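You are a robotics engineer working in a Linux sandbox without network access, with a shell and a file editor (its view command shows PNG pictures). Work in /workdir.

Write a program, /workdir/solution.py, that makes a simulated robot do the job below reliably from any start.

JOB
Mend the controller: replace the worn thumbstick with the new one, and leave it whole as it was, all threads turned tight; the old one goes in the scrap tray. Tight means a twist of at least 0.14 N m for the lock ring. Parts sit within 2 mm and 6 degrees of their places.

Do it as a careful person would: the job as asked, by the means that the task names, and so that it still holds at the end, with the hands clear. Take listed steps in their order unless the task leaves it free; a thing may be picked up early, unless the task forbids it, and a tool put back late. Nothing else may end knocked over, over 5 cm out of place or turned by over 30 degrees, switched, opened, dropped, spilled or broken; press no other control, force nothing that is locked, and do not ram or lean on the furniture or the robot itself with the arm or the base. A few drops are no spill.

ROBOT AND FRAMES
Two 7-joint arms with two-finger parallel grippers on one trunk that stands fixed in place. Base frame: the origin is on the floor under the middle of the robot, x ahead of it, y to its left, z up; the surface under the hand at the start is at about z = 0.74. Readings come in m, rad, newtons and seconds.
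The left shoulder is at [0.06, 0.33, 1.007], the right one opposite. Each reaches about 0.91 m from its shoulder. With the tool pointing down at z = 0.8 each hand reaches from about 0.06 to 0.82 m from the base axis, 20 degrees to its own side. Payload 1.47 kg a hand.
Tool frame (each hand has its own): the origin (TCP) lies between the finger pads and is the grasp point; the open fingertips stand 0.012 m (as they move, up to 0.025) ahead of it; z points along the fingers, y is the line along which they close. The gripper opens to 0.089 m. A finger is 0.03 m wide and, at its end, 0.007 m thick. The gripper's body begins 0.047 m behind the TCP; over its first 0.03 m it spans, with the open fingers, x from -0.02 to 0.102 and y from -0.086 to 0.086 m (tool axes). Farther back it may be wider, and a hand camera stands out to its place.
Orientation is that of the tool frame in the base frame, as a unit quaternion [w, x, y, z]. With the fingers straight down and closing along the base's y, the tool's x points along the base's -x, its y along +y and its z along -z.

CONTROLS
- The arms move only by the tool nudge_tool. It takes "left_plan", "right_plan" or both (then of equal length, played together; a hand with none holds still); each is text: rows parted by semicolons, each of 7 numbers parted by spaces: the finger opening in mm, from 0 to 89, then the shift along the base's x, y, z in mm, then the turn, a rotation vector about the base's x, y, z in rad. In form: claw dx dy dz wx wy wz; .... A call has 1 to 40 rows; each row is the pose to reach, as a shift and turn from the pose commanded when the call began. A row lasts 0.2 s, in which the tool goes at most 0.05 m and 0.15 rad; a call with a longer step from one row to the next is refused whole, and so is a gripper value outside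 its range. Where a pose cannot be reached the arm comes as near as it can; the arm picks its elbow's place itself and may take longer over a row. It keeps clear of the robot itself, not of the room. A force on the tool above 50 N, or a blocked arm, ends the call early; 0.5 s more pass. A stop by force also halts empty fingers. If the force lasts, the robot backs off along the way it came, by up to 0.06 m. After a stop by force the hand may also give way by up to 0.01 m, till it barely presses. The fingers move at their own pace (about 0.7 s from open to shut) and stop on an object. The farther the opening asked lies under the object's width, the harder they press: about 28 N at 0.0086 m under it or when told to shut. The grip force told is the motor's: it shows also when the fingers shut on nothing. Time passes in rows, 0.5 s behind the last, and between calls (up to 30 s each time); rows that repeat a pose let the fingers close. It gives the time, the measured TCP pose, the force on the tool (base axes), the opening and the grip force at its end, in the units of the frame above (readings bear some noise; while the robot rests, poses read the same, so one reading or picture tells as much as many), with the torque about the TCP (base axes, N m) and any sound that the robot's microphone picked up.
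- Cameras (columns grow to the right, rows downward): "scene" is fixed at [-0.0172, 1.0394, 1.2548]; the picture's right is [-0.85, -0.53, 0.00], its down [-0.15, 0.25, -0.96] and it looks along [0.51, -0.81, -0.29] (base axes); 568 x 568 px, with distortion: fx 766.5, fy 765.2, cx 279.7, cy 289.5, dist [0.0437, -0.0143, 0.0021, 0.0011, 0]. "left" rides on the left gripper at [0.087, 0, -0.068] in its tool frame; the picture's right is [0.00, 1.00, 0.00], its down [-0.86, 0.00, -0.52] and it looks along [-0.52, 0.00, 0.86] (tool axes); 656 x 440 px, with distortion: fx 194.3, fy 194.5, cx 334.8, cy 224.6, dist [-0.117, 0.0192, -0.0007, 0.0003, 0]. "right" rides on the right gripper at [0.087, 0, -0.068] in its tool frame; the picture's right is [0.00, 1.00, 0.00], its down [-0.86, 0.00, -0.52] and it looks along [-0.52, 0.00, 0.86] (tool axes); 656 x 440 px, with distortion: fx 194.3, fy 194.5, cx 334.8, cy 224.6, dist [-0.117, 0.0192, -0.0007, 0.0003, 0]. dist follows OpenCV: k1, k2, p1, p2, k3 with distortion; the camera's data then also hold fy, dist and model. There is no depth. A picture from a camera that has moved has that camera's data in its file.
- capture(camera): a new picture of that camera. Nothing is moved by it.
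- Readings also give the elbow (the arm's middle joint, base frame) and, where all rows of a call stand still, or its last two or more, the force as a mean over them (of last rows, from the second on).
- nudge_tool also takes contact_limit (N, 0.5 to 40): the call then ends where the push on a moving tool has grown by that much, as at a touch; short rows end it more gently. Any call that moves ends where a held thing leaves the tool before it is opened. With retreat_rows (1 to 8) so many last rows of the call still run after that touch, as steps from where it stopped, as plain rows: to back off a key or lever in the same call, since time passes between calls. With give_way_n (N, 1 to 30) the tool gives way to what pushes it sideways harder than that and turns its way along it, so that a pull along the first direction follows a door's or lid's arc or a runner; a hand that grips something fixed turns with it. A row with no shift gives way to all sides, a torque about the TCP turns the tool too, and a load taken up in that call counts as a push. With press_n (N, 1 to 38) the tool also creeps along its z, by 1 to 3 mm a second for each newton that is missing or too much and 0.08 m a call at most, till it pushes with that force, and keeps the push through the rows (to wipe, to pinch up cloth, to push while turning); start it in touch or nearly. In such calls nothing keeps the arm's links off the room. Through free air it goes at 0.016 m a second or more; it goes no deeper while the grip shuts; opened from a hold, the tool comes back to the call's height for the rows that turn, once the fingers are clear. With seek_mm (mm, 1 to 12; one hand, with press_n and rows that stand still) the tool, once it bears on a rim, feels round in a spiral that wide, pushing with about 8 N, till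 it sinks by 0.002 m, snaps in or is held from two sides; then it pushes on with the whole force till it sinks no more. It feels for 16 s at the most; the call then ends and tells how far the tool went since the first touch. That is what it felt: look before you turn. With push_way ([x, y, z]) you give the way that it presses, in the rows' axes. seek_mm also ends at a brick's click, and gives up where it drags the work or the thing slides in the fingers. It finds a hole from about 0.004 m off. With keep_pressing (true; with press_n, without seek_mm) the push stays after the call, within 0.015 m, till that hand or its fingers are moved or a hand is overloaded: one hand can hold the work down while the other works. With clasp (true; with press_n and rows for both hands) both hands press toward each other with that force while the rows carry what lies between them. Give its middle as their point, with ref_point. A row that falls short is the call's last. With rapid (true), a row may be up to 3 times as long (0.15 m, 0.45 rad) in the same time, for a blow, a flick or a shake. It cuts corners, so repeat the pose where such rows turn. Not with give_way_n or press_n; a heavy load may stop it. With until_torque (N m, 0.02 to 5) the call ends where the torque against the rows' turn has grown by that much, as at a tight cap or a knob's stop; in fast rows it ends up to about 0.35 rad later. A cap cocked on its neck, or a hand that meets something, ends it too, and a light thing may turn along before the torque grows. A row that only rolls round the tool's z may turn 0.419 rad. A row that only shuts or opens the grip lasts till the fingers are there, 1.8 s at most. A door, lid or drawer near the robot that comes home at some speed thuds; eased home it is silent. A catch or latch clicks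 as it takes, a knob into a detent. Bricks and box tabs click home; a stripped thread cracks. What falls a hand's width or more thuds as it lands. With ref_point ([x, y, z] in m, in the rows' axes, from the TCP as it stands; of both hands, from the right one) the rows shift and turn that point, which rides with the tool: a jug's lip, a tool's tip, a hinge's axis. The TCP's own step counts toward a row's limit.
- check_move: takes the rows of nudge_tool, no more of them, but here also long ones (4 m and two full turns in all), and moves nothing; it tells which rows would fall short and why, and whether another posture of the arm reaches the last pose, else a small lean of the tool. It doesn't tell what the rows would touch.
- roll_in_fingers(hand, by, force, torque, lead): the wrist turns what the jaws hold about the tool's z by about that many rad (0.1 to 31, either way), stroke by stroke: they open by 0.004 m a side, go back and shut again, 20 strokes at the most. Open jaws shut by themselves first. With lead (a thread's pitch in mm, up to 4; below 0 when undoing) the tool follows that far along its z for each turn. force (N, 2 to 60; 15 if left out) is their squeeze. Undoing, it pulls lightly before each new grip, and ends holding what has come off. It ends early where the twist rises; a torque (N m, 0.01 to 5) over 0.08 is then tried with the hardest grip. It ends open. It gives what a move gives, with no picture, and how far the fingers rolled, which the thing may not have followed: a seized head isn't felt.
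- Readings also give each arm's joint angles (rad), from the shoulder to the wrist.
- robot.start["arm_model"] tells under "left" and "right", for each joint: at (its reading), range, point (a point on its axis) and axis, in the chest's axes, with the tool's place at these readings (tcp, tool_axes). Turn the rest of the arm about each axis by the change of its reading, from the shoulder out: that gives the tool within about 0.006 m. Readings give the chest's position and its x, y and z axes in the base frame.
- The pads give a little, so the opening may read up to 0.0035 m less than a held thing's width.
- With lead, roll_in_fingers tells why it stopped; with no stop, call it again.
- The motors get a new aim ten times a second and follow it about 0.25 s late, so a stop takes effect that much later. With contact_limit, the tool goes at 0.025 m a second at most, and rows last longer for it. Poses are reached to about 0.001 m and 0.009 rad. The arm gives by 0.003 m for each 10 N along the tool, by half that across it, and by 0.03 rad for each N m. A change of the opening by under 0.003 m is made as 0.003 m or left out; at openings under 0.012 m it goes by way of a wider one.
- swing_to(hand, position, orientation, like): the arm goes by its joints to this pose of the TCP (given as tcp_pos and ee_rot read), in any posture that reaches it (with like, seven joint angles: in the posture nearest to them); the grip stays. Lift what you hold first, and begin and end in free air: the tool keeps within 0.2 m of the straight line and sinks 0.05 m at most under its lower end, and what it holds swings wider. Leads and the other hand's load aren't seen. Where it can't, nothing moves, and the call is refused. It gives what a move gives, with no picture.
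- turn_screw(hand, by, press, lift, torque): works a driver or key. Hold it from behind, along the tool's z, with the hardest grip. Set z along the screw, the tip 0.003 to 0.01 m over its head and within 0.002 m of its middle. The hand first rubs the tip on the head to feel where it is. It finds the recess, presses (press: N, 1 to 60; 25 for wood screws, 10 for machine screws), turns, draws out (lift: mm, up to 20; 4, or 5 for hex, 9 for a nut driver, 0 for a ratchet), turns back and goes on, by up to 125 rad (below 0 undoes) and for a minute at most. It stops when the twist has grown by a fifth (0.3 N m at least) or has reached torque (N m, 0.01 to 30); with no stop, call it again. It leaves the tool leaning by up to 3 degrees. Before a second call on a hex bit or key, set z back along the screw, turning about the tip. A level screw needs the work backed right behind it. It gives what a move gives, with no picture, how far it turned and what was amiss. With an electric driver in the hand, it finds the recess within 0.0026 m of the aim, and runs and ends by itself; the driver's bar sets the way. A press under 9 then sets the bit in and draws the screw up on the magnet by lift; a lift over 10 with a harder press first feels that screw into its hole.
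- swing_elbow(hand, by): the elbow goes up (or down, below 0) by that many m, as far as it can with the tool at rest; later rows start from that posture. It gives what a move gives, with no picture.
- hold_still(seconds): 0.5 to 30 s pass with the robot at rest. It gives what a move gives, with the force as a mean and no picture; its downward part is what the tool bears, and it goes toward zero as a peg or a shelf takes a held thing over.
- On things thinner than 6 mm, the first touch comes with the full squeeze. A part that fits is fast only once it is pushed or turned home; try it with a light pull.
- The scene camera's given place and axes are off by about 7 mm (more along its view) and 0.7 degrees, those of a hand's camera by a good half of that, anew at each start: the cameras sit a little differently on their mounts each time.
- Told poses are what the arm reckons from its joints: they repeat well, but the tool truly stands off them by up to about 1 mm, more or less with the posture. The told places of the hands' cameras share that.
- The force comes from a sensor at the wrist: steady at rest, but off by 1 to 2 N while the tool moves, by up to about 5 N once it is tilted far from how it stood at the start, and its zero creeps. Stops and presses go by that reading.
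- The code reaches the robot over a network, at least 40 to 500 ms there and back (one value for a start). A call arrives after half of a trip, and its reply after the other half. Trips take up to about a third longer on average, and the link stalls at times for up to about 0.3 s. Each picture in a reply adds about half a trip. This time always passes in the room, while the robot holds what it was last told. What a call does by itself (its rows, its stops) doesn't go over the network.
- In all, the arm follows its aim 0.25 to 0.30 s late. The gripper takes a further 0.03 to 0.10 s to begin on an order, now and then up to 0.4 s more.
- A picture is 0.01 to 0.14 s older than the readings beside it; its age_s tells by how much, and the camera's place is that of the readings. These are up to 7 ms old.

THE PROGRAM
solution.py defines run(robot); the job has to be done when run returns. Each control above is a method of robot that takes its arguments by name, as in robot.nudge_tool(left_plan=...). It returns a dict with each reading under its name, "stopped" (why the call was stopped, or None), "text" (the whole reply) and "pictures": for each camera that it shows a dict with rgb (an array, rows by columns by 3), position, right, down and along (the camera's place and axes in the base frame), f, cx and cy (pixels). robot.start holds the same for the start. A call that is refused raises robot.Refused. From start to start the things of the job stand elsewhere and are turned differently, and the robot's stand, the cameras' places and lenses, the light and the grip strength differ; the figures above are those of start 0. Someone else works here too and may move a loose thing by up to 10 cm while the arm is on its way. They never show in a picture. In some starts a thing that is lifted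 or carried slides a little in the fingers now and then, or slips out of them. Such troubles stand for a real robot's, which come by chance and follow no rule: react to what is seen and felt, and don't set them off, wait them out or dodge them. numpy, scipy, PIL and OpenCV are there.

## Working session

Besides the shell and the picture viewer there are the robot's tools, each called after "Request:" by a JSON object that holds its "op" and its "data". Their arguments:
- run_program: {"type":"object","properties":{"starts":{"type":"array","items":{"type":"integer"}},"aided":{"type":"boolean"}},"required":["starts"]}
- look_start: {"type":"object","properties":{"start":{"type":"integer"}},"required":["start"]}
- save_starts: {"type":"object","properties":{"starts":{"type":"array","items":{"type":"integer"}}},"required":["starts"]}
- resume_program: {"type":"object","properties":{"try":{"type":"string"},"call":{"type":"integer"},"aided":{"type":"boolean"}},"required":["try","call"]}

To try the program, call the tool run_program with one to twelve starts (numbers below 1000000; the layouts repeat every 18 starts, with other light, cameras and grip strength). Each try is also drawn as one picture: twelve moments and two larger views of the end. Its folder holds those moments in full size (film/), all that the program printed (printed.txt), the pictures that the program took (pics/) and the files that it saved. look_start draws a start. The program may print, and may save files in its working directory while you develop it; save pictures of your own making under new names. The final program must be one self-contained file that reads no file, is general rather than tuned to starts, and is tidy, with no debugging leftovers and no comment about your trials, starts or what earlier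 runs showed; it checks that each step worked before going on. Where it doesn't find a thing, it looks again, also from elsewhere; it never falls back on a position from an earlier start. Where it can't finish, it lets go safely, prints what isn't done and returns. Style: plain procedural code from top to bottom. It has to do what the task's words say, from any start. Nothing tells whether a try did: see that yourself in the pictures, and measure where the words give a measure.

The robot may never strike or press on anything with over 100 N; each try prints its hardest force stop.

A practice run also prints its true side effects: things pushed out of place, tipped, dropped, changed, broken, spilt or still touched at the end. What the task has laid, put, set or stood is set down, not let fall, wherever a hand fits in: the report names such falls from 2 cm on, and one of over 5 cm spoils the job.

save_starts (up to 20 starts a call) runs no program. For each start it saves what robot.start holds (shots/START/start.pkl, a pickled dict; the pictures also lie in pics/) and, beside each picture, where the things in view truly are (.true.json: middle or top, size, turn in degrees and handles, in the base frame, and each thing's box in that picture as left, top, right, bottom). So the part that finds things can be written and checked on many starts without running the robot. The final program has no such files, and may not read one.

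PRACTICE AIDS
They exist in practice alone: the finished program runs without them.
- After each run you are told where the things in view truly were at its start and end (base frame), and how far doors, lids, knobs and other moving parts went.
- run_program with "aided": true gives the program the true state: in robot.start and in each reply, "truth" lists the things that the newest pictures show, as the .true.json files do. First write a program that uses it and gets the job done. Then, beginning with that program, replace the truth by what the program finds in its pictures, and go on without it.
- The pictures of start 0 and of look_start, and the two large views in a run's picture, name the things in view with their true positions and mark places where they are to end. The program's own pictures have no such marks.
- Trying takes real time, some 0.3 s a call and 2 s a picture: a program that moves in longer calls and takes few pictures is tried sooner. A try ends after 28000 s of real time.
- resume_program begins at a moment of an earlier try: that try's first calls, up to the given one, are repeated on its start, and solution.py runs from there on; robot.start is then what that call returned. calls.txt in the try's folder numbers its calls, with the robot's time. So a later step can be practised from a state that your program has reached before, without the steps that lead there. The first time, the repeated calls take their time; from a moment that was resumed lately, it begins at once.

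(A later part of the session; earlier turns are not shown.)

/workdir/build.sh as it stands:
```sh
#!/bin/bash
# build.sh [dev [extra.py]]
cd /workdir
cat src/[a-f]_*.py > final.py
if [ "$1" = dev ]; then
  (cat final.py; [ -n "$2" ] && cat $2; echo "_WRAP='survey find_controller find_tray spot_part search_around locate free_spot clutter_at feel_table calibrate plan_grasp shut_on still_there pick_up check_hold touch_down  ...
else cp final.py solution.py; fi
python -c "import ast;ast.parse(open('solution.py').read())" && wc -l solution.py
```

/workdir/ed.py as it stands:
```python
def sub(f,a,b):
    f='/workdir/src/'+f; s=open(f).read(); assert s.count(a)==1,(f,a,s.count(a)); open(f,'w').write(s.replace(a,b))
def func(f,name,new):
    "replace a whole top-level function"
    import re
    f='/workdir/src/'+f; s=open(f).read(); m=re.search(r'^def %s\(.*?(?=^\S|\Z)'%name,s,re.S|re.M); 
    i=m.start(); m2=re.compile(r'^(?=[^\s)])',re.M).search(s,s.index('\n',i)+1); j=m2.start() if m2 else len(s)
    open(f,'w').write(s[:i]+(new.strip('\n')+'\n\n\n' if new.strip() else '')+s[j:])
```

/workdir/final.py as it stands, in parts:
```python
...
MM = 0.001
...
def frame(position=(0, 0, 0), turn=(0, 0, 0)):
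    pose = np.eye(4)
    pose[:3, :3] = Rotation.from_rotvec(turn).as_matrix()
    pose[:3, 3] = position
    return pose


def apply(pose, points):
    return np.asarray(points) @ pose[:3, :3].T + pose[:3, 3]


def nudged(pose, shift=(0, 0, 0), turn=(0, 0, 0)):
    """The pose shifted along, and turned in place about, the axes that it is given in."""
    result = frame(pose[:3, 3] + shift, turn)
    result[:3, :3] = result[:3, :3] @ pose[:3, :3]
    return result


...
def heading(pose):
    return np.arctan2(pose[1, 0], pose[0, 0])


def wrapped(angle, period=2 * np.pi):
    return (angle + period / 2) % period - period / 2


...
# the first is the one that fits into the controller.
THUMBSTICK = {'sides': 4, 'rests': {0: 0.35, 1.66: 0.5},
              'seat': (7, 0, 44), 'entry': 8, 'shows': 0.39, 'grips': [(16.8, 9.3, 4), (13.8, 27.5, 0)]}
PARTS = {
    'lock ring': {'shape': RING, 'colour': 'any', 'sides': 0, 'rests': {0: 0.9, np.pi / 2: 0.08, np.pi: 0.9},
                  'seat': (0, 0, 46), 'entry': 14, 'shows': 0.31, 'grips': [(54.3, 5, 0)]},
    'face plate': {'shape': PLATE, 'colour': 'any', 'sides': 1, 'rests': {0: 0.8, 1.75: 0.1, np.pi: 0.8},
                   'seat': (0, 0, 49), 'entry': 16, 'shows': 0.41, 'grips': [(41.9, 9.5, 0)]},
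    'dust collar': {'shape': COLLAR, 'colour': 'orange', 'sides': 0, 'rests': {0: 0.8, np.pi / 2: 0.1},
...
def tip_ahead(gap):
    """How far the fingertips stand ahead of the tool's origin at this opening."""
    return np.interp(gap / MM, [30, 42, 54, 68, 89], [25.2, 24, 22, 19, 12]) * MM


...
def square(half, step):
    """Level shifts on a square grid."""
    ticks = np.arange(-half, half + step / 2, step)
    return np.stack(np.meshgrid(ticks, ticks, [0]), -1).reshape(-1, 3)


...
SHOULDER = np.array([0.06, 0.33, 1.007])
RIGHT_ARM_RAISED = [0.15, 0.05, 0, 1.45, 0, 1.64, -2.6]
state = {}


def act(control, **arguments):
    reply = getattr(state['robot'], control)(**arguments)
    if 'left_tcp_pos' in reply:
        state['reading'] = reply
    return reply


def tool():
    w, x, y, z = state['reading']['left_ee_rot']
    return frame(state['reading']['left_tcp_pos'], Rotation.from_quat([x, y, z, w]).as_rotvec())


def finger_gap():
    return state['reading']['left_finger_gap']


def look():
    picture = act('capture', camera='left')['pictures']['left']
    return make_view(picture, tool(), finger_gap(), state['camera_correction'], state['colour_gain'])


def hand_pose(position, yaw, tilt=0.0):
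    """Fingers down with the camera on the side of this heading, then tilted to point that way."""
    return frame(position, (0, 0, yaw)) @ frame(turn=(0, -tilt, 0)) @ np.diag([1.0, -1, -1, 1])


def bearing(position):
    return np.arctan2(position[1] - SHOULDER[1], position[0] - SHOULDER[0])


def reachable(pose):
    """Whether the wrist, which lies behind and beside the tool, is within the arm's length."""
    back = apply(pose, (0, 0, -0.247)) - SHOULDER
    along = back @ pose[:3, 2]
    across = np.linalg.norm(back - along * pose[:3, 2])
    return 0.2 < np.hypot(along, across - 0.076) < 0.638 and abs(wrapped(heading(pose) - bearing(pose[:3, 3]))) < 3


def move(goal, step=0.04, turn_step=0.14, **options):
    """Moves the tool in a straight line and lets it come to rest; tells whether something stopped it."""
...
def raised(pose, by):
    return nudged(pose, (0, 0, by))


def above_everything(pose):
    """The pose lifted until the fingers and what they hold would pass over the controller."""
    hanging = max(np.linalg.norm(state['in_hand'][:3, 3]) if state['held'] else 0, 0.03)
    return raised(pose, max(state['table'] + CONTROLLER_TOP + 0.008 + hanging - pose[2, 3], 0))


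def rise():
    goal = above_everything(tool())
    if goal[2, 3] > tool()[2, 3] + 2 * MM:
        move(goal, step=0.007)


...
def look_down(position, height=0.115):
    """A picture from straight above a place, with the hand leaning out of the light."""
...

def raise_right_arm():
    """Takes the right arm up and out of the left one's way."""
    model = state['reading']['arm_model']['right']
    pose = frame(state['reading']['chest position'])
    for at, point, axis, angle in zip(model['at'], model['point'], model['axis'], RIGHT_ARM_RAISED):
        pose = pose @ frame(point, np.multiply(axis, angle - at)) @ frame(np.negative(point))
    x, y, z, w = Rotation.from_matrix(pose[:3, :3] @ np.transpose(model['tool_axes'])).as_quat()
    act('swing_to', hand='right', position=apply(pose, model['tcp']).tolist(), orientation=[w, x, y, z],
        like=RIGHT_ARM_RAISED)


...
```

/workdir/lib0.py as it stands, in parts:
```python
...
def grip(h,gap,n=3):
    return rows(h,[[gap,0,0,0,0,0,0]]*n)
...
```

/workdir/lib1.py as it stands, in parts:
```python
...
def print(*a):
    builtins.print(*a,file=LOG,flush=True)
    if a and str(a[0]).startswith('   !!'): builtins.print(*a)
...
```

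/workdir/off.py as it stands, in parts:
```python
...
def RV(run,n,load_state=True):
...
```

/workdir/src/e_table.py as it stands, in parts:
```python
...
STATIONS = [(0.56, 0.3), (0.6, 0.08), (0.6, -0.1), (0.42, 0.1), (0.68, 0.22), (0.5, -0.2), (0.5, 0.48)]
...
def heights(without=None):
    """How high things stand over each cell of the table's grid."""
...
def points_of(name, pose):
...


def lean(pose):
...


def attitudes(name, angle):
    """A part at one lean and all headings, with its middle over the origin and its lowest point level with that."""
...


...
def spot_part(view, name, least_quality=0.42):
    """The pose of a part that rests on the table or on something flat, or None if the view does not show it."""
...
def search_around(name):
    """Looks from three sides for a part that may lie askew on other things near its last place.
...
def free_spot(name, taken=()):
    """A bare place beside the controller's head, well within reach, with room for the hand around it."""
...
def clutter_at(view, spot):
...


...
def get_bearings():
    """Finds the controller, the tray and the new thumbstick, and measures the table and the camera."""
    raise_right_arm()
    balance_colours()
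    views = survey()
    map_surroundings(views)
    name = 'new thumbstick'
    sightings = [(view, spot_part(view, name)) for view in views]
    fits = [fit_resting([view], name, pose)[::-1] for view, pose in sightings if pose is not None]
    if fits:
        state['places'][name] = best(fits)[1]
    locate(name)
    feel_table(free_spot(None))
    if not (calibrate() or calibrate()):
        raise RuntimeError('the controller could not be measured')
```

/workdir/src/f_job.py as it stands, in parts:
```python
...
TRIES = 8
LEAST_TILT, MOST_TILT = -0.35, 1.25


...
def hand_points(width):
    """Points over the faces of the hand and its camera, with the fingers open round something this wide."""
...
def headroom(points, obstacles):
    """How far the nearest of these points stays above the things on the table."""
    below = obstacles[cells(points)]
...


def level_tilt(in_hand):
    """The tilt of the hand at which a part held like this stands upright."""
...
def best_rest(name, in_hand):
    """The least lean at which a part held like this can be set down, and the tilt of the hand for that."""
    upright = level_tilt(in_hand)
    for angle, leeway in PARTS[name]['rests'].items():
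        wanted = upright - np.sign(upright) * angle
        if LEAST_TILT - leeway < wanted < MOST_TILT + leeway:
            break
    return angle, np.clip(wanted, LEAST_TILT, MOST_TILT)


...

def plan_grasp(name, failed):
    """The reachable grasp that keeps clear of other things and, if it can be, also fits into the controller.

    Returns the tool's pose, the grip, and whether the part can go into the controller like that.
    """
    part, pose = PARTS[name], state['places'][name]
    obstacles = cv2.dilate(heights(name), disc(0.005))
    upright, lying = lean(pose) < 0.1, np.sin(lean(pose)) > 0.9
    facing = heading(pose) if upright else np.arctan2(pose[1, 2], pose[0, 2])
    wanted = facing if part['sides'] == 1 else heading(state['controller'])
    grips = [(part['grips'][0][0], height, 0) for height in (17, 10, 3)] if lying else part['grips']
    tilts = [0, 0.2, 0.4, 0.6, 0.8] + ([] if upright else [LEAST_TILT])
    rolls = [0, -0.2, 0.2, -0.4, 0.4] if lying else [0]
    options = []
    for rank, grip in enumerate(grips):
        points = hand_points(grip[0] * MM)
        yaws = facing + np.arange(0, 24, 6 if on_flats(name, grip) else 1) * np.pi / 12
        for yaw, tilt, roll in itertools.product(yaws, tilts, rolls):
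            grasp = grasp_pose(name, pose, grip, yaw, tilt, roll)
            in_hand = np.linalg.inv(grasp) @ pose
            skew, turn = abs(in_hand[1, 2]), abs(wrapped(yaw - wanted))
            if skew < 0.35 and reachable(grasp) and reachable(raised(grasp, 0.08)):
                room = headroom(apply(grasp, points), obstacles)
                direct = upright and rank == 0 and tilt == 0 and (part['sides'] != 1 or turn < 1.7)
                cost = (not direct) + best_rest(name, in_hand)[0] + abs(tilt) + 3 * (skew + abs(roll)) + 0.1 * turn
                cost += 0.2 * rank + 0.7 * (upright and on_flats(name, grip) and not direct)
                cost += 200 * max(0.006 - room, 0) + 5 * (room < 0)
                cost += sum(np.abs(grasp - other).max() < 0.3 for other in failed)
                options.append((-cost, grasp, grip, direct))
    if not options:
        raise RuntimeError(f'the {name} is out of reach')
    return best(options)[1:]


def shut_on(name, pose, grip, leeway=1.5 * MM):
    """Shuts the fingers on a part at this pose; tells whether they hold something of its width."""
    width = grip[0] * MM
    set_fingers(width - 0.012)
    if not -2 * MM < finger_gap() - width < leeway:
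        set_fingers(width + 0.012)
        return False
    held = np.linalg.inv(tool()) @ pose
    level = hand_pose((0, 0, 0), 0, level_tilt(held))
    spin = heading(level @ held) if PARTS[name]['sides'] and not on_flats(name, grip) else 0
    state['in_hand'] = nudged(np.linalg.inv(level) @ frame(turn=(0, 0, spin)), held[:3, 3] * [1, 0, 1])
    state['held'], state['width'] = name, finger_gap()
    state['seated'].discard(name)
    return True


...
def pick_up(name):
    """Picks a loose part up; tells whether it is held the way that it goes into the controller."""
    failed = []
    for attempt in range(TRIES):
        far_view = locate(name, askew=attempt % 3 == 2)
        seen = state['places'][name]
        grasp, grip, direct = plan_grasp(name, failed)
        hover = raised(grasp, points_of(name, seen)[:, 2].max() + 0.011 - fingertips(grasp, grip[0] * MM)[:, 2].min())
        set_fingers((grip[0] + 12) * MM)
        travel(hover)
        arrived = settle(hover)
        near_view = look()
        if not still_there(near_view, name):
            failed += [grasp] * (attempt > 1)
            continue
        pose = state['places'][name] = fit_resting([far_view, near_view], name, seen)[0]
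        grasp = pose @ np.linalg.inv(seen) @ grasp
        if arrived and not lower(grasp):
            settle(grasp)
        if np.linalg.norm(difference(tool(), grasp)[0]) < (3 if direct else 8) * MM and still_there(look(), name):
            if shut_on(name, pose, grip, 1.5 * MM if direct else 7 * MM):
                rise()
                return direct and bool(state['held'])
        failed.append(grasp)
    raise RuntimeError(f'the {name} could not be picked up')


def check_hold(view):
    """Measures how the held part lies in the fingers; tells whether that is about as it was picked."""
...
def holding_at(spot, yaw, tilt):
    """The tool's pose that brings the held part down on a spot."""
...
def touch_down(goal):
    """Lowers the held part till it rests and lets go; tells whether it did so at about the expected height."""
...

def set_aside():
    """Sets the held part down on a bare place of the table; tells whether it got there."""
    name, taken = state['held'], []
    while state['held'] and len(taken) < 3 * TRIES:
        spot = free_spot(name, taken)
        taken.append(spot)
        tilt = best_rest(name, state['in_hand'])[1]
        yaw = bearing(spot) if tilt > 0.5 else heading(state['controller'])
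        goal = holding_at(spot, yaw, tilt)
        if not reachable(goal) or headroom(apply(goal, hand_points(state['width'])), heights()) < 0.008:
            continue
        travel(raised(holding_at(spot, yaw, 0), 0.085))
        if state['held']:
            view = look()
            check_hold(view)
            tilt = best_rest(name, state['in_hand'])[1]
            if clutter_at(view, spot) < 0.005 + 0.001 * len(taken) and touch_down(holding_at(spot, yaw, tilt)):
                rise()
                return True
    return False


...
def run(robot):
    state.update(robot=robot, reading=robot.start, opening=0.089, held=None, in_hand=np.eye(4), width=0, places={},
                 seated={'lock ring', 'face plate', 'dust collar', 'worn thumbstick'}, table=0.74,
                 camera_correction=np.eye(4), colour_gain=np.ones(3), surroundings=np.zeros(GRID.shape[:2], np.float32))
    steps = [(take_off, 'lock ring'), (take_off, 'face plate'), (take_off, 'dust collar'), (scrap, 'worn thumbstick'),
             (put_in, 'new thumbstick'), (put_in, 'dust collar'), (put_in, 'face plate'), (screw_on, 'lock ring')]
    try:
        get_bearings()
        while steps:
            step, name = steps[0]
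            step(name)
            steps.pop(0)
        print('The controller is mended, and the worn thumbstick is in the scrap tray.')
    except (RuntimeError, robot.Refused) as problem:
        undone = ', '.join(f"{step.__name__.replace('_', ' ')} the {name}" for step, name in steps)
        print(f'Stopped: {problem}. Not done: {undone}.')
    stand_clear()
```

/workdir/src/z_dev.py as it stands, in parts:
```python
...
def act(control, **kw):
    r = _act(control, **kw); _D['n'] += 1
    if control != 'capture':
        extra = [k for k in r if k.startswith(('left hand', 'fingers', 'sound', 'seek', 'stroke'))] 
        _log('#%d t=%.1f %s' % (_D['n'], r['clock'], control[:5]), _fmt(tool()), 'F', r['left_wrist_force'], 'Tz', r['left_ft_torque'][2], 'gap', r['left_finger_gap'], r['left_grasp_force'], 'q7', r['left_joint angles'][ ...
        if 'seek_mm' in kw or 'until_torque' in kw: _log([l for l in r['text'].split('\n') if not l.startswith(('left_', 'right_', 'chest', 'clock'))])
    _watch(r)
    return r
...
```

```bash
cd /workdir && cp -r src tmp/src_v2b && cat > e1.py <<'EOF'
from ed import *
sub('d_motion.py','''RIGHT_ARM_RAISED = [0.15, 0.05, 0, 1.45, 0, 1.64, -2.6]
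''','''RIGHT_ARM_RAISED = [0.15, 0.05, 0, 1.45, 0, 1.64, -2.6]
LEFT_ARM_PLAIN = [0, 0.2, 0, 1.9, 0, 1.7, 0]
''')
func('d_motion.py','travel','''
def swing(hand, pose, like):
    x, y, z, w = Rotation.from_matrix(pose[:3, :3]).as_quat()
    act('swing_to', hand=hand, position=pose[:3, 3].tolist(), orientation=[w, x, y, z], like=like)


def twisted():
    """Whether the shoulder, the upper arm or the forearm has wound itself nearly to its end."""
    return np.abs(state['reading']['left_joint angles'][0:5:2]).max() > 2.5


def untwist():
    """Swings the arm back to its plain posture, high over the table."""
    height = state['table'] + 0.25
    move(raised(tool(), height - tool()[2, 3]), step=0.02)
    swing('left', hand_pose((SHOULDER[0] + 0.48, SHOULDER[1], height), 0), LEFT_ARM_PLAIN)


def cross_to(goal):
    """Goes to a pose through free air, turning the wrist the way that its range allows."""
    here = tool()
    wound = state['reading']['left_joint angles'][6]
    wound += wrapped(heading(here) - bearing(here[:3, 3]) - wound)
    turn = wrapped(heading(goal) - bearing(goal[:3, 3])) - wound
    while abs(turn) > 2:
        move(nudged(tool(), turn=(0, 0, 1.6 * np.sign(turn))))
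        turn -= 1.6 * np.sign(turn)
    move(goal, step=0.02 if state['held'] else 0.04)


def travel(goal):
    """Goes up, across and down to a pose."""
    rise()
    high = above_everything(goal)
    cross_to(high)
    if twisted():
        untwist()
        cross_to(high)
    if high[2, 3] > goal[2, 3] + MM:
        move(goal, step=0.01, contact_limit=6)
''')
func('d_motion.py','raise_right_arm','''
def raise_right_arm():
    """Takes the right arm up and out of the left one's way."""
    model = state['reading']['arm_model']['right']
    pose = frame(state['reading']['chest position'])
    for at, point, axis, angle in zip(model['at'], model['point'], model['axis'], RIGHT_ARM_RAISED):
        pose = pose @ frame(point, np.multiply(axis, angle - at)) @ frame(np.negative(point))
    now = frame(model['tcp'], Rotation.from_matrix(np.transpose(model['tool_axes'])).as_rotvec())
    swing('right', pose @ now, RIGHT_ARM_RAISED)
''')
func('e_table.py','locate','''
def scan_table(name, height):
    """Looks for a part from one station after another; returns its pose, or None, and a close view of it."""
    for station in STATIONS:
        pose = spot_part(look_down(station, height), name, 0.33)
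        if pose is not None:
            view = look_down(pose[:2, 3])
            pose = spot_part(view, name)
            if pose is not None:
                return pose, view
    return None, None


def locate(name, askew=False):
    """Finds a loose part, looking first where it was last known; returns a close view of it."""
    pose = None
    if name in state['places'] and not askew:
        view = look_down(state['places'][name][:2, 3])
        pose = spot_part(view, name)
    if pose is None and not askew:
        pose, view = scan_table(name, 0.2)
    if pose is None and name in state['places']:
        pose, view = search_around(name)
    if pose is None:
        pose, view = scan_table(name, 0.12)
    if pose is None:
        raise RuntimeError(f'the {name} was not found')
    state['places'][name] = pose
    return view
''')
sub('b_parts.py',"'rests': {0: 0.35, 1.66: 0.5}","'rests': {0: 0.3, 1.66: 0.5}")
sub('f_job.py','''LEAST_TILT, MOST_TILT = -0.35, 1.25
''','''LEAST_TILT, MOST_TILT = -0.5, 1.05
WRIST = square(0.05, 0.005)[:, [2, 0, 1]] + [-0.125, 0, -0.247]
''')
sub('f_job.py','''def plan_grasp(name, failed):''','''def bites(name, in_hand, width):
    """Whether the finger pads would meet a part held like this where it has that width."""
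    x, y, z = points_of(name, in_hand).T
    between = y[(np.abs(x) < 0.014) & (z < tip_ahead(width) - 2 * MM)]
    return min(between.max(initial=0), -between.min(initial=0)) > width / 2 - 1.5 * MM


def plan_grasp(name, failed):''')
sub('f_job.py','''    grips = [(part['grips'][0][0], height, 0) for height in (17, 10, 3)] if lying else part['grips']
    tilts = [0, 0.2, 0.4, 0.6, 0.8] + ([] if upright else [LEAST_TILT])
''','''    grips = part['grips']
    if lying:
        grips = [(grips[0][0], height, 0) for height in (17, 10, 3)] + grips[1:]
    tilts = [0, 0.2, 0.4, 0.6, 0.8] + ([] if upright else [-0.25, LEAST_TILT])
''')
sub('f_job.py','''                cost += 200 * max(0.006 - room, 0) + 5 * (room < 0)
''','''                cost += 200 * max(0.006 - room, 0) + 5 * (room < 0) + 5 * (not bites(name, in_hand, grip[0] * MM))
''')
sub('f_job.py','''def shut_on(name, pose, grip, leeway=1.5 * MM):''','''def shut_on(name, pose, grip, exact=True):''')
sub('f_job.py','''    if not -2 * MM < finger_gap() - width < leeway:
''','''    less, more = (2, 1.5) if exact else (4, 7)
    if not -less * MM < finger_gap() - width < more * MM:
''')
sub('f_job.py','''            if shut_on(name, pose, grip, 1.5 * MM if direct else 7 * MM):''','''            if shut_on(name, pose, grip, exact=direct):''')
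func('f_job.py','set_aside','''
def way_to_set_down(spot):
    """The heading and tilt of the hand for a spot; a part that has to stay lying is not left pointing at the robot."""
    angle, tilt = best_rest(state['held'], state['in_hand'])
    if angle > 0 and level_tilt(state['in_hand']) < 0:
        return bearing(spot) - 1.8, tilt
    return bearing(spot) if tilt > 0.5 else heading(state['controller']), tilt


def has_room(pose):
    """Whether the hand, and the wrist behind it, stay clear of other things at this pose."""
    obstacles = heights()
    return min(headroom(apply(pose, hand_points(state['width'])), obstacles),
               headroom(apply(pose, WRIST), obstacles - state['surroundings'])) > 0.008


def set_aside():
    """Sets the held part down on a bare place of the table; tells whether it got there."""
    name, taken = state['held'], []
    while state['held'] and len(taken) < 3 * TRIES:
        spot = free_spot(name, taken)
        taken.append(spot)
        yaw, tilt = way_to_set_down(spot)
        goal = holding_at(spot, yaw, tilt)
        if not (reachable(goal) and has_room(goal)):
            continue
        travel(raised(holding_at(spot, yaw, 0), 0.085))
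        if state['held']:
            view = look()
            check_hold(view)
            goal = holding_at(spot, yaw, best_rest(name, state['in_hand'])[1])
            if clutter_at(view, spot) < 0.005 + 0.001 * len(taken) and has_room(goal) and touch_down(goal):
                rise()
                return True
    return False
''')
sub('f_job.py','''    except (RuntimeError, robot.Refused) as problem:''','''    except Exception as problem:''')
sub('z_dev.py',"""'q7', r['left_joint angles'][6],""","""'q', np.round(r['left_joint angles'], 1),""")
EOF
python e1.py && sed -i "s/ locate free_spot/ scan_table untwist locate free_spot/" build.sh && ./build.sh dev && awk 'length>120' final.py
```

```text
1374 solution.py
```

```bash
cd /workdir && cat > t26.py <<'EOF'
from off import *
v=RV('019_start136',164); state['held']=None
T=state['table']
for name in PARTS:
    for ang in PARTS[name]['rests']:
        for k,way in enumerate(attitudes(name,ang)[::4]):
            state['places']={name:nudged(way,(0.56,0.29,T))}; pose=state['places'][name]
            g,grip,direct=plan_grasp(name,[]); ih=np.linalg.inv(g)@pose
            a,t=best_rest(name,ih); state['held']=name; state['in_hand']=ih; state['width']=grip[0]*MM
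            sp=np.array([0.56,0.29,T]); y,t=way_to_set_down(sp); goal=holding_at(sp,y,t); after=goal@ih
            print('%-16s lean %.2f axis %4.0f | yaw %4.0f tilt %.2f'%(name,ang,np.degrees(np.arctan2(pose[1,2],pose[0,2])),np.degrees(heading(g)),np.pi-lean(g)),grip,direct,'bites',bites(name,ih,grip[0]*MM),'-> rest %.2f tilt %.2f lean %.2f axis %4.0f drop %.1f'%(a,t,lean(after),np.degrees(np.arctan2(after[1,2],after[0,2])),(points_of(name,after)[:,2].min()-T)*1000),reachable(goal),has_room(goal))
            state['held']=None
EOF
python t26.py
```

```text
lock ring        lean 0.00 axis    0 | yaw    0 tilt 0.00 (54.3, 5, 0) True bites True -> rest 0.00 tilt 0.00 lean 0.00 axis    0 drop 0.0 True True
lock ring        lean 1.57 axis    0 | yaw    0 tilt 0.00 (54.3, 17, 0) False bites True -> rest 0.00 tilt 1.05 lean 0.52 axis   -5 drop 0.0 True True
lock ring        lean 1.57 axis   60 | yaw   60 tilt 0.00 (54.3, 17, 0) False bites True -> rest 0.00 tilt 1.05 lean 0.52 axis   -5 drop 0.0 True True
lock ring        lean 1.57 axis  120 | yaw  120 tilt 0.00 (54.3, 17, 0) False bites True -> rest 0.00 tilt 1.05 lean 0.52 axis   -5 drop 0.0 True True
lock ring        lean 1.57 axis  180 | yaw   -0 tilt 0.20 (54.3, 17, 0) False bites True -> rest 0.00 tilt -0.50 lean 0.87 axis -180 drop 0.0 True True
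lock ring        lean 1.57 axis -120 | yaw -120 tilt 0.00 (54.3, 17, 0) False bites True -> rest 0.00 tilt 1.05 lean 0.52 axis   -5 drop 0.0 True True
lock ring        lean 1.57 axis  -60 | yaw  -60 tilt 0.00 (54.3, 17, 0) False bites True -> rest 0.00 tilt 1.05 lean 0.52 axis   -5 drop 0.0 True True
lock ring        lean 3.14 axis    0 | yaw    0 tilt 0.50 (54.3, 5, 0) False bites True -> rest 1.57 tilt 1.05 lean 1.59 axis   -5 drop 0.0 True True
face plate       lean 0.00 axis    0 | yaw    0 tilt 0.00 (41.9, 9.5, 0) True bites True -> rest 0.00 tilt 0.00 lean 0.00 axis    0 drop 0.0 True True
face plate       lean 0.00 axis    0 | yaw   60 tilt 0.00 (41.9, 9.5, 0) True bites True -> rest 0.00 tilt 0.00 lean 0.00 axis    0 drop 0.0 True True
face plate       lean 0.00 axis    0 | yaw  120 tilt 0.00 (41.9, 9.5, 0) True bites True -> rest 0.00 tilt 0.00 lean 0.00 axis    0 drop 0.0 True True
face plate       lean 0.00 axis    0 | yaw -165 tilt 0.00 (41.9, 9.5, 0) True bites True -> rest 0.00 tilt 0.00 lean 0.00 axis    0 drop 0.0 True True
face plate       lean 0.00 axis    0 | yaw -120 tilt 0.00 (41.9, 9.5, 0) True bites True -> rest 0.00 tilt 0.00 lean 0.00 axis    0 drop 0.0 True True
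face plate       lean 0.00 axis    0 | yaw  -60 tilt 0.00 (41.9, 9.5, 0) True bites True -> rest 0.00 tilt 0.00 lean 0.00 axis    0 drop 0.0 True True
face plate       lean 1.75 axis    0 | yaw    0 tilt 0.00 (41.9, 17, 0) False bites True -> rest 0.00 tilt 1.05 lean 0.70 axis   -5 drop 0.0 True True
face plate       lean 1.75 axis   60 | yaw   60 tilt 0.00 (41.9, 17, 0) False bites True -> rest 0.00 tilt 1.05 lean 0.70 axis   -5 drop 0.0 True True
face plate       lean 1.75 axis  120 | yaw  120 tilt 0.00 (41.9, 17, 0) False bites True -> rest 0.00 tilt 1.05 lean 0.70 axis   -5 drop 0.0 True True
face plate       lean 1.75 axis  180 | yaw -165 tilt 0.00 (41.9, 17, 0) False bites True -> rest 0.00 tilt 1.05 lean 0.74 axis  -27 drop 0.0 True True
face plate       lean 1.75 axis -120 | yaw -120 tilt 0.00 (41.9, 17, 0) False bites True -> rest 0.00 tilt 1.05 lean 0.70 axis   -5 drop 0.0 True True
face plate       lean 1.75 axis  -60 | yaw  -60 tilt 0.00 (41.9, 17, 0) False bites True -> rest 0.00 tilt 1.05 lean 0.70 axis   -5 drop 0.0 True True
face plate       lean 3.14 axis    0 | yaw    0 tilt 0.25 (41.9, 9.5, 0) False bites True -> rest 1.75 tilt 1.05 lean 1.84 axis   -5 drop 0.0 True True
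face plate       lean 3.14 axis   60 | yaw   60 tilt 0.25 (41.9, 9.5, 0) False bites True -> rest 1.75 tilt 1.05 lean 1.84 axis   -5 drop 0.0 True True
face plate       lean 3.14 axis  120 | yaw  120 tilt 0.25 (41.9, 9.5, 0) False bites True -> rest 1.75 tilt 1.05 lean 1.84 axis   -5 drop 0.0 True True
face plate       lean 3.14 axis  180 | yaw -165 tilt 0.25 (41.9, 9.5, 0) False bites True -> rest 1.75 tilt 1.05 lean 1.84 axis   -5 drop 0.0 True True
face plate       lean 3.14 axis -120 | yaw -120 tilt 0.25 (41.9, 9.5, 0) False bites True -> rest 1.75 tilt 1.05 lean 1.84 axis   -5 drop 0.0 True True
face plate       lean 3.14 axis  -60 | yaw  -60 tilt 0.25 (41.9, 9.5, 0) False bites True -> rest 1.75 tilt 1.05 lean 1.84 axis   -5 drop 0.0 True True
dust collar      lean 0.00 axis    0 | yaw    0 tilt 0.00 (21.6, 5.3, 4) True bites True -> rest 0.00 tilt 0.00 lean 0.00 axis    0 drop 0.0 True True
dust collar      lean 1.57 axis    0 | yaw    0 tilt 0.00 (21.6, 17, 0) False bites True -> rest 0.00 tilt 1.05 lean 0.52 axis   -5 drop 0.0 True True
dust collar      lean 1.57 axis   60 | yaw   60 tilt 0.00 (21.6, 17, 0) False bites True -> rest 0.00 tilt 1.05 lean 0.52 axis   -5 drop 0.0 True True
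dust collar      lean 1.57 axis  120 | yaw  120 tilt 0.00 (21.6, 17, 0) False bites True -> rest 0.00 tilt 1.05 lean 0.52 axis   -5 drop 0.0 True True
dust collar      lean 1.57 axis  180 | yaw   -0 tilt 0.40 (21.6, 17, 0) False bites True -> rest 0.00 tilt -0.50 lean 0.67 axis -180 drop -0.0 True True
dust collar      lean 1.57 axis -120 | yaw -120 tilt 0.00 (21.6, 17, 0) False bites True -> rest 0.00 tilt 1.05 lean 0.52 axis   -5 drop 0.0 True True
dust collar      lean 1.57 axis  -60 | yaw  -60 tilt 0.00 (21.6, 17, 0) False bites True -> rest 0.00 tilt 1.05 lean 0.52 axis   -5 drop 0.0 True True
worn thumbstick  lean 0.00 axis    0 | yaw    0 tilt 0.00 (16.8, 9.3, 4) True bites True -> rest 0.00 tilt 0.00 lean 0.00 axis    0 drop 0.0 True True
worn thumbstick  lean 0.00 axis    0 | yaw  -30 tilt 0.00 (16.8, 9.3, 4) True bites True -> rest 0.00 tilt 0.00 lean 0.00 axis    0 drop 0.0 True True
worn thumbstick  lean 1.66 axis    0 | yaw    0 tilt 0.50 (16.8, 17, 0) False bites True -> rest 0.00 tilt 1.05 lean 0.11 axis   -5 drop 0.0 True True
worn thumbstick  lean 1.66 axis   60 | yaw   60 tilt 0.50 (16.8, 17, 0) False bites True -> rest 0.00 tilt 1.05 lean 0.11 axis   -5 drop 0.0 True True
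worn thumbstick  lean 1.66 axis  120 | yaw  120 tilt 0.50 (16.8, 17, 0) False bites True -> rest 0.00 tilt 1.05 lean 0.11 axis   -5 drop 0.0 True True
worn thumbstick  lean 1.66 axis  180 | yaw   -0 tilt 0.00 (16.8, 17, 0) False bites True -> rest 1.66 tilt 0.00 lean 1.66 axis   72 drop 0.0 True True
worn thumbstick  lean 1.66 axis -120 | yaw -120 tilt 0.50 (16.8, 17, 0) False bites True -> rest 0.00 tilt 1.05 lean 0.11 axis   -5 drop 0.0 True True
worn thumbstick  lean 1.66 axis  -60 | yaw  -60 tilt 0.50 (16.8, 17, 0) False bites True -> rest 0.00 tilt 1.05 lean 0.11 axis   -5 drop 0.0 True True
new thumbstick   lean 0.00 axis    0 | yaw    0 tilt 0.00 (16.8, 9.3, 4) True bites True -> rest 0.00 tilt 0.00 lean 0.00 axis    0 drop 0.0 True True
new thumbstick   lean 0.00 axis    0 | yaw  -30 tilt 0.00 (16.8, 9.3, 4) True bites True -> rest 0.00 tilt 0.00 lean 0.00 axis    0 drop 0.0 True True
new thumbstick   lean 1.66 axis    0 | yaw    0 tilt 0.50 (16.8, 17, 0) False bites True -> rest 0.00 tilt 1.05 lean 0.11 axis   -5 drop 0.0 True True
new thumbstick   lean 1.66 axis   60 | yaw   60 tilt 0.50 (16.8, 17, 0) False bites True -> rest 0.00 tilt 1.05 lean 0.11 axis   -5 drop 0.0 True True
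new thumbstick   lean 1.66 axis  120 | yaw  120 tilt 0.50 (16.8, 17, 0) False bites True -> rest 0.00 tilt 1.05 lean 0.11 axis   -5 drop 0.0 True True
new thumbstick   lean 1.66 axis  180 | yaw   -0 tilt 0.00 (16.8, 17, 0) False bites True -> rest 1.66 tilt 0.00 lean 1.66 axis   72 drop 0.0 True True
new thumbstick   lean 1.66 axis -120 | yaw -120 tilt 0.50 (16.8, 17, 0) False bites True -> rest 0.00 tilt 1.05 lean 0.11 axis   -5 drop 0.0 True True
new thumbstick   lean 1.66 axis  -60 | yaw  -60 tilt 0.50 (16.8, 17, 0) False bites True -> rest 0.00 tilt 1.05 lean 0.11 axis   -5 drop 0.0 True True
```

```bash
cd /workdir && cat > e2.py <<'EOF'
from ed import *
sub('f_job.py','''    """The least lean at which a part held like this can be set down, and the tilt of the hand for that."""
''','''    """The least lean at which a part held like this can be set down, the hand's tilt for that, and what is lacking."""
''')
sub('f_job.py','''    return angle, np.clip(wanted, LEAST_TILT, MOST_TILT)
''','''    tilt = np.clip(wanted, LEAST_TILT, MOST_TILT)
    return angle, tilt, abs(wanted - tilt)
''')
sub('f_job.py','''                cost = (not direct) + best_rest(name, in_hand)[0] + abs(tilt) + 3 * (skew + abs(roll)) + 0.1 * turn
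''','''                rest, _, lacking = best_rest(name, in_hand)
                cost = (not direct) + rest + 1.3 * lacking + abs(tilt) + 3 * (skew + abs(roll)) + 0.1 * turn
''')
sub('f_job.py','''    angle, tilt = best_rest(state['held'], state['in_hand'])''','''    angle, tilt, _ = best_rest(state['held'], state['in_hand'])''')
EOF
python e2.py && sed -i 's/a,t=best_rest/a,t,_=best_rest/' t26.py && python t26.py | grep -v "lean 0.00 axis    0 |" | awk 'NR%2==1' && ./build.sh dev && awk 'length>120' final.py
```

```text
lock ring        lean 1.57 axis    0 | yaw    0 tilt 0.50 (54.3, 17, 0) False bites True -> rest 0.00 tilt 1.05 lean 0.02 axis   -5 drop 0.0 True True
lock ring        lean 1.57 axis  120 | yaw  120 tilt 0.50 (54.3, 17, 0) False bites True -> rest 0.00 tilt 1.05 lean 0.02 axis   -5 drop 0.0 True True
lock ring        lean 1.57 axis -120 | yaw -120 tilt 0.50 (54.3, 17, 0) False bites True -> rest 0.00 tilt 1.05 lean 0.02 axis   -5 drop 0.0 True True
lock ring        lean 3.14 axis    0 | yaw    0 tilt 0.50 (54.3, 5, 0) False bites True -> rest 1.57 tilt 1.05 lean 1.59 axis   -5 drop 0.0 True True
face plate       lean 1.75 axis   60 | yaw   60 tilt 0.50 (41.9, 17, 0) False bites True -> rest 0.00 tilt 1.05 lean 0.20 axis   -5 drop 0.0 True True
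face plate       lean 1.75 axis  180 | yaw -165 tilt 0.50 (41.9, 17, 0) False bites True -> rest 0.00 tilt 1.05 lean 0.33 axis  -57 drop 0.0 True True
face plate       lean 1.75 axis  -60 | yaw  -60 tilt 0.50 (41.9, 17, 0) False bites True -> rest 0.00 tilt 1.05 lean 0.20 axis   -5 drop 0.0 True True
face plate       lean 3.14 axis   60 | yaw   60 tilt 0.25 (41.9, 9.5, 0) False bites True -> rest 1.75 tilt 1.05 lean 1.84 axis   -5 drop 0.0 True True
face plate       lean 3.14 axis  180 | yaw -165 tilt 0.25 (41.9, 9.5, 0) False bites True -> rest 1.75 tilt 1.05 lean 1.84 axis   -5 drop 0.0 True True
face plate       lean 3.14 axis  -60 | yaw  -60 tilt 0.25 (41.9, 9.5, 0) False bites True -> rest 1.75 tilt 1.05 lean 1.84 axis   -5 drop 0.0 True True
dust collar      lean 1.57 axis   60 | yaw   60 tilt 0.50 (21.6, 17, 0) False bites True -> rest 0.00 tilt 1.05 lean 0.02 axis   -5 drop 0.0 True True
dust collar      lean 1.57 axis  180 | yaw   -0 tilt 0.40 (21.6, 17, 0) False bites True -> rest 0.00 tilt -0.50 lean 0.67 axis -180 drop -0.0 True True
dust collar      lean 1.57 axis  -60 | yaw  -60 tilt 0.50 (21.6, 17, 0) False bites True -> rest 0.00 tilt 1.05 lean 0.02 axis   -5 drop 0.0 True True
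worn thumbstick  lean 1.66 axis   60 | yaw   60 tilt 0.50 (16.8, 17, 0) False bites True -> rest 0.00 tilt 1.05 lean 0.11 axis   -5 drop 0.0 True True
worn thumbstick  lean 1.66 axis  180 | yaw   -0 tilt 0.00 (16.8, 17, 0) False bites True -> rest 1.66 tilt 0.00 lean 1.66 axis   72 drop 0.0 True True
worn thumbstick  lean 1.66 axis  -60 | yaw  -60 tilt 0.50 (16.8, 17, 0) False bites True -> rest 0.00 tilt 1.05 lean 0.11 axis   -5 drop 0.0 True True
new thumbstick   lean 1.66 axis   60 | yaw   60 tilt 0.50 (16.8, 17, 0) False bites True -> rest 0.00 tilt 1.05 lean 0.11 axis   -5 drop 0.0 True True
new thumbstick   lean 1.66 axis  180 | yaw   -0 tilt 0.00 (16.8, 17, 0) False bites True -> rest 1.66 tilt 0.00 lean 1.66 axis   72 drop 0.0 True True
new thumbstick   lean 1.66 axis  -60 | yaw  -60 tilt 0.50 (16.8, 17, 0) False bites True -> rest 0.00 tilt 1.05 lean 0.11 axis   -5 drop 0.0 True True
1376 solution.py
```

Request:
{"op": "run_program", "data": {"starts": [141,142,143,144,145,146,147,148,149,150,151,152], "aided": true}}

```text
start 141: the program ran to its end; ended at 551 s after 213 calls; force stops 0; side effects: none; picture: runs/020_start141/film.png
truly, at the start (base frame, m): new thumbstick middle [0.54, -0.132, 0.756], turned -5.0 degrees; face plate middle [0.625, 0.09, 0.798], turned -90.0 degrees; lock ring middle [0.625, 0.09, 0.788], turned -90.0 degrees; worn thumbstick middle [0.632, 0.09, 0.8], turned -90.0 degrees; scrap tray top [0.674, -0.079, 0.744], turned 61.0 degrees; scrap tray middle [0.674, -0.079, 0.753], turned 61.0 degrees
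truly, at the end (base frame, m): new thumbstick middle [0.632, 0.09, 0.801], turned 0.0 degrees; face plate middle [0.626, 0.09, 0.798], turned -90.0 degrees; lock ring middle [0.625, 0.09, 0.788], turned -92.0 degrees; worn thumbstick middle [0.68, -0.079, 0.76], turned -123.0 degrees; scrap tray top [0.675, -0.079, 0.744], turned 61.0 degrees; scrap tray middle [0.675, -0.079, 0.753], turned 61.0 degrees; leaflet middle [0.89, 0.135, 0.873], turned -82.0 degrees
#212 The controller is mended, and the worn thumbstick is in the scrap tray.

start 142: the program ran to its end; ended at 641 s after 251 calls; force stops 0; side effects: none; picture: runs/020_start142/film.png
truly, at the start (base frame, m): new thumbstick middle [0.607, -0.169, 0.756], turned -15.0 degrees; face plate middle [0.675, 0.14, 0.798], turned -90.0 degrees; lock ring middle [0.675, 0.14, 0.788], turned -90.0 degrees; worn thumbstick middle [0.682, 0.14, 0.8], turned -90.0 degrees; scrap tray top [0.639, -0.017, 0.744], turned 118.0 degrees; scrap tray middle [0.639, -0.017, 0.753], turned 118.0 degrees
truly, at the end (base frame, m): new thumbstick middle [0.682, 0.14, 0.801], turned 0.0 degrees; face plate middle [0.675, 0.14, 0.798], turned -90.0 degrees; lock ring middle [0.675, 0.14, 0.788], turned -90.0 degrees; worn thumbstick middle [0.632, -0.016, 0.76], turned -122.0 degrees; scrap tray top [0.639, -0.017, 0.744], turned 118.0 degrees; leaflet middle [0.873, 0.191, 0.873], turned -76.0 degrees; scrap tray middle [0.639, -0.017, 0.753], turned 118.0 degrees
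#250 The controller is mended, and the worn thumbstick is in the scrap tray.

start 143: the program ran to its end; ended at 553 s after 221 calls; force stops 0; side effects: none; picture: runs/020_start143/film.png
truly, at the start (base frame, m): new thumbstick middle [0.571, -0.076, 0.756], turned -140.0 degrees; face plate middle [0.675, 0.04, 0.798], turned -90.0 degrees; lock ring middle [0.675, 0.04, 0.788], turned -90.0 degrees; worn thumbstick middle [0.682, 0.04, 0.8], turned -90.0 degrees; scrap tray top [0.697, -0.173, 0.744], turned -96.0 degrees; scrap tray middle [0.697, -0.173, 0.753], turned -96.0 degrees
truly, at the end (base frame, m): new thumbstick middle [0.682, 0.04, 0.801], turned 180.0 degrees; face plate middle [0.676, 0.041, 0.798], turned -90.0 degrees; lock ring middle [0.675, 0.04, 0.788], turned -88.0 degrees; worn thumbstick middle [0.695, -0.171, 0.76], turned -128.0 degrees; scrap tray top [0.697, -0.173, 0.744], turned -96.0 degrees; leaflet middle [0.909, 0.053, 0.873], turned -91.0 degrees; scrap tray middle [0.697, -0.173, 0.753], turned -96.0 degrees
#220 The controller is mended, and the worn thumbstick is in the scrap tray.

start 144: the program ran to its end; ended at 560 s after 215 calls; force stops 0; side effects: none; picture: runs/020_start144/film.png
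truly, at the start (base frame, m): new thumbstick middle [0.713, 0.22, 0.756], turned 160.0 degrees; face plate middle [0.675, 0.14, 0.798], turned -90.0 degrees; lock ring middle [0.675, 0.14, 0.788], turned -90.0 degrees; worn thumbstick middle [0.682, 0.14, 0.8], turned -90.0 degrees; scrap tray top [0.581, -0.006, 0.744], turned -85.0 degrees; scrap tray middle [0.581, -0.006, 0.753], turned -85.0 degrees
truly, at the end (base frame, m): new thumbstick middle [0.682, 0.14, 0.801], turned -180.0 degrees; face plate middle [0.675, 0.14, 0.798], turned -90.0 degrees; lock ring middle [0.675, 0.14, 0.788], turned -90.0 degrees; worn thumbstick middle [0.582, -0.004, 0.76], turned -122.0 degrees; scrap tray top [0.581, -0.006, 0.744], turned -85.0 degrees; leaflet middle [0.908, 0.118, 0.873], turned -84.0 degrees; scrap tray middle [0.581, -0.006, 0.753], turned -85.0 degrees
#214 The controller is mended, and the worn thumbstick is in the scrap tray.

start 145: the program ran to its end; ended at 587 s after 228 calls; force stops 0; side effects: none; picture: runs/020_start145/film.png
truly, at the start (base frame, m): new thumbstick middle [0.581, -0.004, 0.756], turned 81.0 degrees; face plate middle [0.625, 0.14, 0.798], turned -90.0 degrees; lock ring middle [0.625, 0.14, 0.788], turned -90.0 degrees; worn thumbstick middle [0.632, 0.14, 0.8], turned -90.0 degrees; scrap tray top [0.642, -0.125, 0.744], turned 78.0 degrees; scrap tray middle [0.642, -0.125, 0.753], turned 78.0 degrees
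truly, at the end (base frame, m): new thumbstick middle [0.632, 0.14, 0.801], turned 90.0 degrees; face plate middle [0.625, 0.14, 0.798], turned -90.0 degrees; lock ring middle [0.625, 0.14, 0.788], turned -104.0 degrees; worn thumbstick middle [0.642, -0.12, 0.76], turned -127.0 degrees; scrap tray top [0.642, -0.126, 0.744], turned 78.0 degrees; leaflet middle [0.863, 0.058, 0.873], turned -106.0 degrees; scrap tray middle [0.642, -0.126, 0.753], turned 78.0 degrees
#227 The controller is mended, and the worn thumbstick is in the scrap tray.

start 146: the program ran to its end; ended at 590 s after 243 calls; force stops 0; side effects: none; picture: runs/020_start146/film.png
truly, at the start (base frame, m): new thumbstick middle [0.535, 0.025, 0.756], turned 61.0 degrees; face plate middle [0.625, 0.09, 0.798], turned -90.0 degrees; lock ring middle [0.625, 0.09, 0.788], turned -90.0 degrees; worn thumbstick middle [0.632, 0.09, 0.8], turned -90.0 degrees; scrap tray top [0.601, -0.104, 0.744], turned -43.0 degrees; scrap tray middle [0.601, -0.104, 0.753], turned -43.0 degrees
truly, at the end (base frame, m): new thumbstick middle [0.632, 0.09, 0.801], turned 90.0 degrees; face plate middle [0.625, 0.09, 0.798], turned -90.0 degrees; lock ring middle [0.625, 0.09, 0.788], turned -89.0 degrees; worn thumbstick middle [0.595, -0.099, 0.76], turned -129.0 degrees; scrap tray top [0.601, -0.104, 0.744], turned -43.0 degrees; scrap tray middle [0.601, -0.104, 0.753], turned -43.0 degrees; leaflet middle [0.869, -0.048, 0.873], turned -99.0 degrees
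#242 The controller is mended, and the worn thumbstick is in the scrap tray.

start 147: the program ran to its end; ended at 572 s after 221 calls; force stops 0; side effects: none; picture: runs/020_start147/film.png
truly, at the start (base frame, m): new thumbstick middle [0.517, -0.048, 0.756], turned 174.0 degrees; face plate middle [0.625, 0.09, 0.798], turned -90.0 degrees; lock ring middle [0.625, 0.09, 0.788], turned -90.0 degrees; worn thumbstick middle [0.632, 0.09, 0.8], turned -90.0 degrees; scrap tray top [0.677, -0.04, 0.744], turned -91.0 degrees; scrap tray middle [0.677, -0.04, 0.753], turned -91.0 degrees
truly, at the end (base frame, m): new thumbstick middle [0.632, 0.091, 0.801], turned 180.0 degrees; face plate middle [0.625, 0.09, 0.798], turned -90.0 degrees; lock ring middle [0.625, 0.09, 0.788], turned -108.0 degrees; worn thumbstick middle [0.665, -0.038, 0.76], turned -121.0 degrees; scrap tray top [0.677, -0.04, 0.744], turned -91.0 degrees; scrap tray middle [0.677, -0.04, 0.753], turned -91.0 degrees; leaflet middle [0.855, 0.031, 0.873], turned -84.0 degrees
#220 The controller is mended, and the worn thumbstick is in the scrap tray.

start 148: the program ran to its end; ended at 608 s after 229 calls; force stops 0; side effects: none; picture: runs/020_start148/film.png
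truly, at the start (base frame, m): new thumbstick middle [0.614, 0.023, 0.756], turned 138.0 degrees; face plate middle [0.675, 0.14, 0.798], turned -90.0 degrees; lock ring middle [0.675, 0.14, 0.788], turned -90.0 degrees; worn thumbstick middle [0.682, 0.14, 0.8], turned -90.0 degrees; scrap tray top [0.635, -0.15, 0.744], turned 169.0 degrees; scrap tray middle [0.635, -0.15, 0.753], turned 169.0 degrees
truly, at the end (base frame, m): new thumbstick middle [0.682, 0.14, 0.801], turned -180.0 degrees; face plate middle [0.676, 0.14, 0.798], turned -90.0 degrees; lock ring middle [0.675, 0.14, 0.788], turned -82.0 degrees; worn thumbstick middle [0.637, -0.149, 0.76], turned -130.0 degrees; scrap tray top [0.635, -0.15, 0.744], turned 169.0 degrees; leaflet middle [0.871, 0.238, 0.873], turned -76.0 degrees; scrap tray middle [0.635, -0.15, 0.753], turned 169.0 degrees
#228 The controller is mended, and the worn thumbstick is in the scrap tray.

start 149: the program ran to its end; ended at 592 s after 238 calls; force stops 0; side effects: none; picture: runs/020_start149/film.png
truly, at the start (base frame, m): new thumbstick middle [0.706, -0.094, 0.756], turned -179.0 degrees; face plate middle [0.625, -0.01, 0.798], turned -90.0 degrees; lock ring middle [0.625, -0.01, 0.788], turned -90.0 degrees; worn thumbstick middle [0.632, -0.01, 0.8], turned -90.0 degrees; scrap tray top [0.65, -0.195, 0.744], turned -91.0 degrees; scrap tray middle [0.65, -0.195, 0.753], turned -91.0 degrees
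truly, at the end (base frame, m): new thumbstick middle [0.632, -0.01, 0.801], turned 180.0 degrees; face plate middle [0.625, -0.01, 0.798], turned -90.0 degrees; lock ring middle [0.625, -0.01, 0.788], turned -90.0 degrees; worn thumbstick middle [0.65, -0.192, 0.76], turned -132.0 degrees; scrap tray top [0.65, -0.195, 0.744], turned -91.0 degrees; leaflet middle [0.846, -0.091, 0.873], turned -95.0 degrees; scrap tray middle [0.65, -0.195, 0.753], turned -91.0 degrees
#237 The controller is mended, and the worn thumbstick is in the scrap tray.

start 150: the program ran to its end; ended at 564 s after 231 calls; force stops 0; side effects: none; picture: runs/020_start150/film.png
truly, at the start (base frame, m): new thumbstick middle [0.482, -0.099, 0.756], turned -148.0 degrees; face plate middle [0.625, 0.09, 0.798], turned -90.0 degrees; lock ring middle [0.625, 0.09, 0.788], turned -90.0 degrees; worn thumbstick middle [0.632, 0.09, 0.8], turned -90.0 degrees; scrap tray top [0.677, -0.08, 0.744], turned -16.0 degrees; scrap tray middle [0.677, -0.08, 0.753], turned -16.0 degrees
truly, at the end (base frame, m): new thumbstick middle [0.632, 0.09, 0.801], turned 180.0 degrees; face plate middle [0.625, 0.09, 0.798], turned -90.0 degrees; lock ring middle [0.625, 0.09, 0.788], turned -90.0 degrees; worn thumbstick middle [0.678, -0.082, 0.76], turned -124.0 degrees; scrap tray top [0.678, -0.08, 0.744], turned -16.0 degrees; scrap tray middle [0.678, -0.08, 0.753], turned -16.0 degrees; leaflet middle [0.879, 0.025, 0.873], turned -86.0 degrees
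#230 The controller is mended, and the worn thumbstick is in the scrap tray.

start 151: the program ran to its end; ended at 632 s after 225 calls; force stops 0; side effects: none; picture: runs/020_start151/film.png
truly, at the start (base frame, m): new thumbstick middle [0.775, 0.024, 0.756], turned -179.0 degrees; face plate middle [0.725, 0.14, 0.798], turned -90.0 degrees; lock ring middle [0.725, 0.14, 0.788], turned -90.0 degrees; worn thumbstick middle [0.732, 0.14, 0.8], turned -90.0 degrees; scrap tray top [0.691, -0.106, 0.744], turned 3.0 degrees; scrap tray middle [0.691, -0.106, 0.753], turned 3.0 degrees
truly, at the end (base frame, m): new thumbstick middle [0.732, 0.14, 0.801], turned 180.0 degrees; face plate middle [0.725, 0.14, 0.798], turned -90.0 degrees; lock ring middle [0.725, 0.14, 0.788], turned -89.0 degrees; worn thumbstick middle [0.694, -0.104, 0.76], turned -125.0 degrees; scrap tray top [0.692, -0.106, 0.744], turned 3.0 degrees; leaflet middle [0.945, 0.032, 0.873], turned -97.0 degrees; scrap tray middle [0.692, -0.106, 0.753], turned 3.0 degrees
#224 The controller is mended, and the worn thumbstick is in the scrap tray.

start 152: the program ran to its end; ended at 685 s after 268 calls; force stops 0; side effects: none; picture: runs/020_start152/film.png
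truly, at the start (base frame, m): new thumbstick middle [0.651, -0.017, 0.756], turned -159.0 degrees; dust collar middle [0.632, 0.04, 0.799], turned -90.0 degrees; face plate middle [0.625, 0.04, 0.798], turned -90.0 degrees; lock ring middle [0.625, 0.04, 0.788], turned -90.0 degrees; worn thumbstick middle [0.632, 0.04, 0.8], turned -90.0 degrees; scrap tray top [0.608, -0.154, 0.744], turned -105.0 degrees
truly, at the end (base frame, m): new thumbstick middle [0.632, 0.041, 0.801], turned 179.0 degrees; dust collar middle [0.632, 0.041, 0.799], turned -76.0 degrees; face plate middle [0.625, 0.04, 0.798], turned -90.0 degrees; lock ring middle [0.625, 0.04, 0.788], turned -81.0 degrees; worn thumbstick middle [0.604, -0.143, 0.76], turned -131.0 degrees; scrap tray top [0.608, -0.154, 0.744], turned -105.0 degrees; scrap tray middle [0.608, -0.154, 0.753], turned -105.0 degrees; leaflet middle [0.874, -0.07, 0.873], turned -77.0 degrees
#159 The dust collar slipped out of the fingers.
#267 The controller is mended, and the worn thumbstick is in the scrap tray.
```

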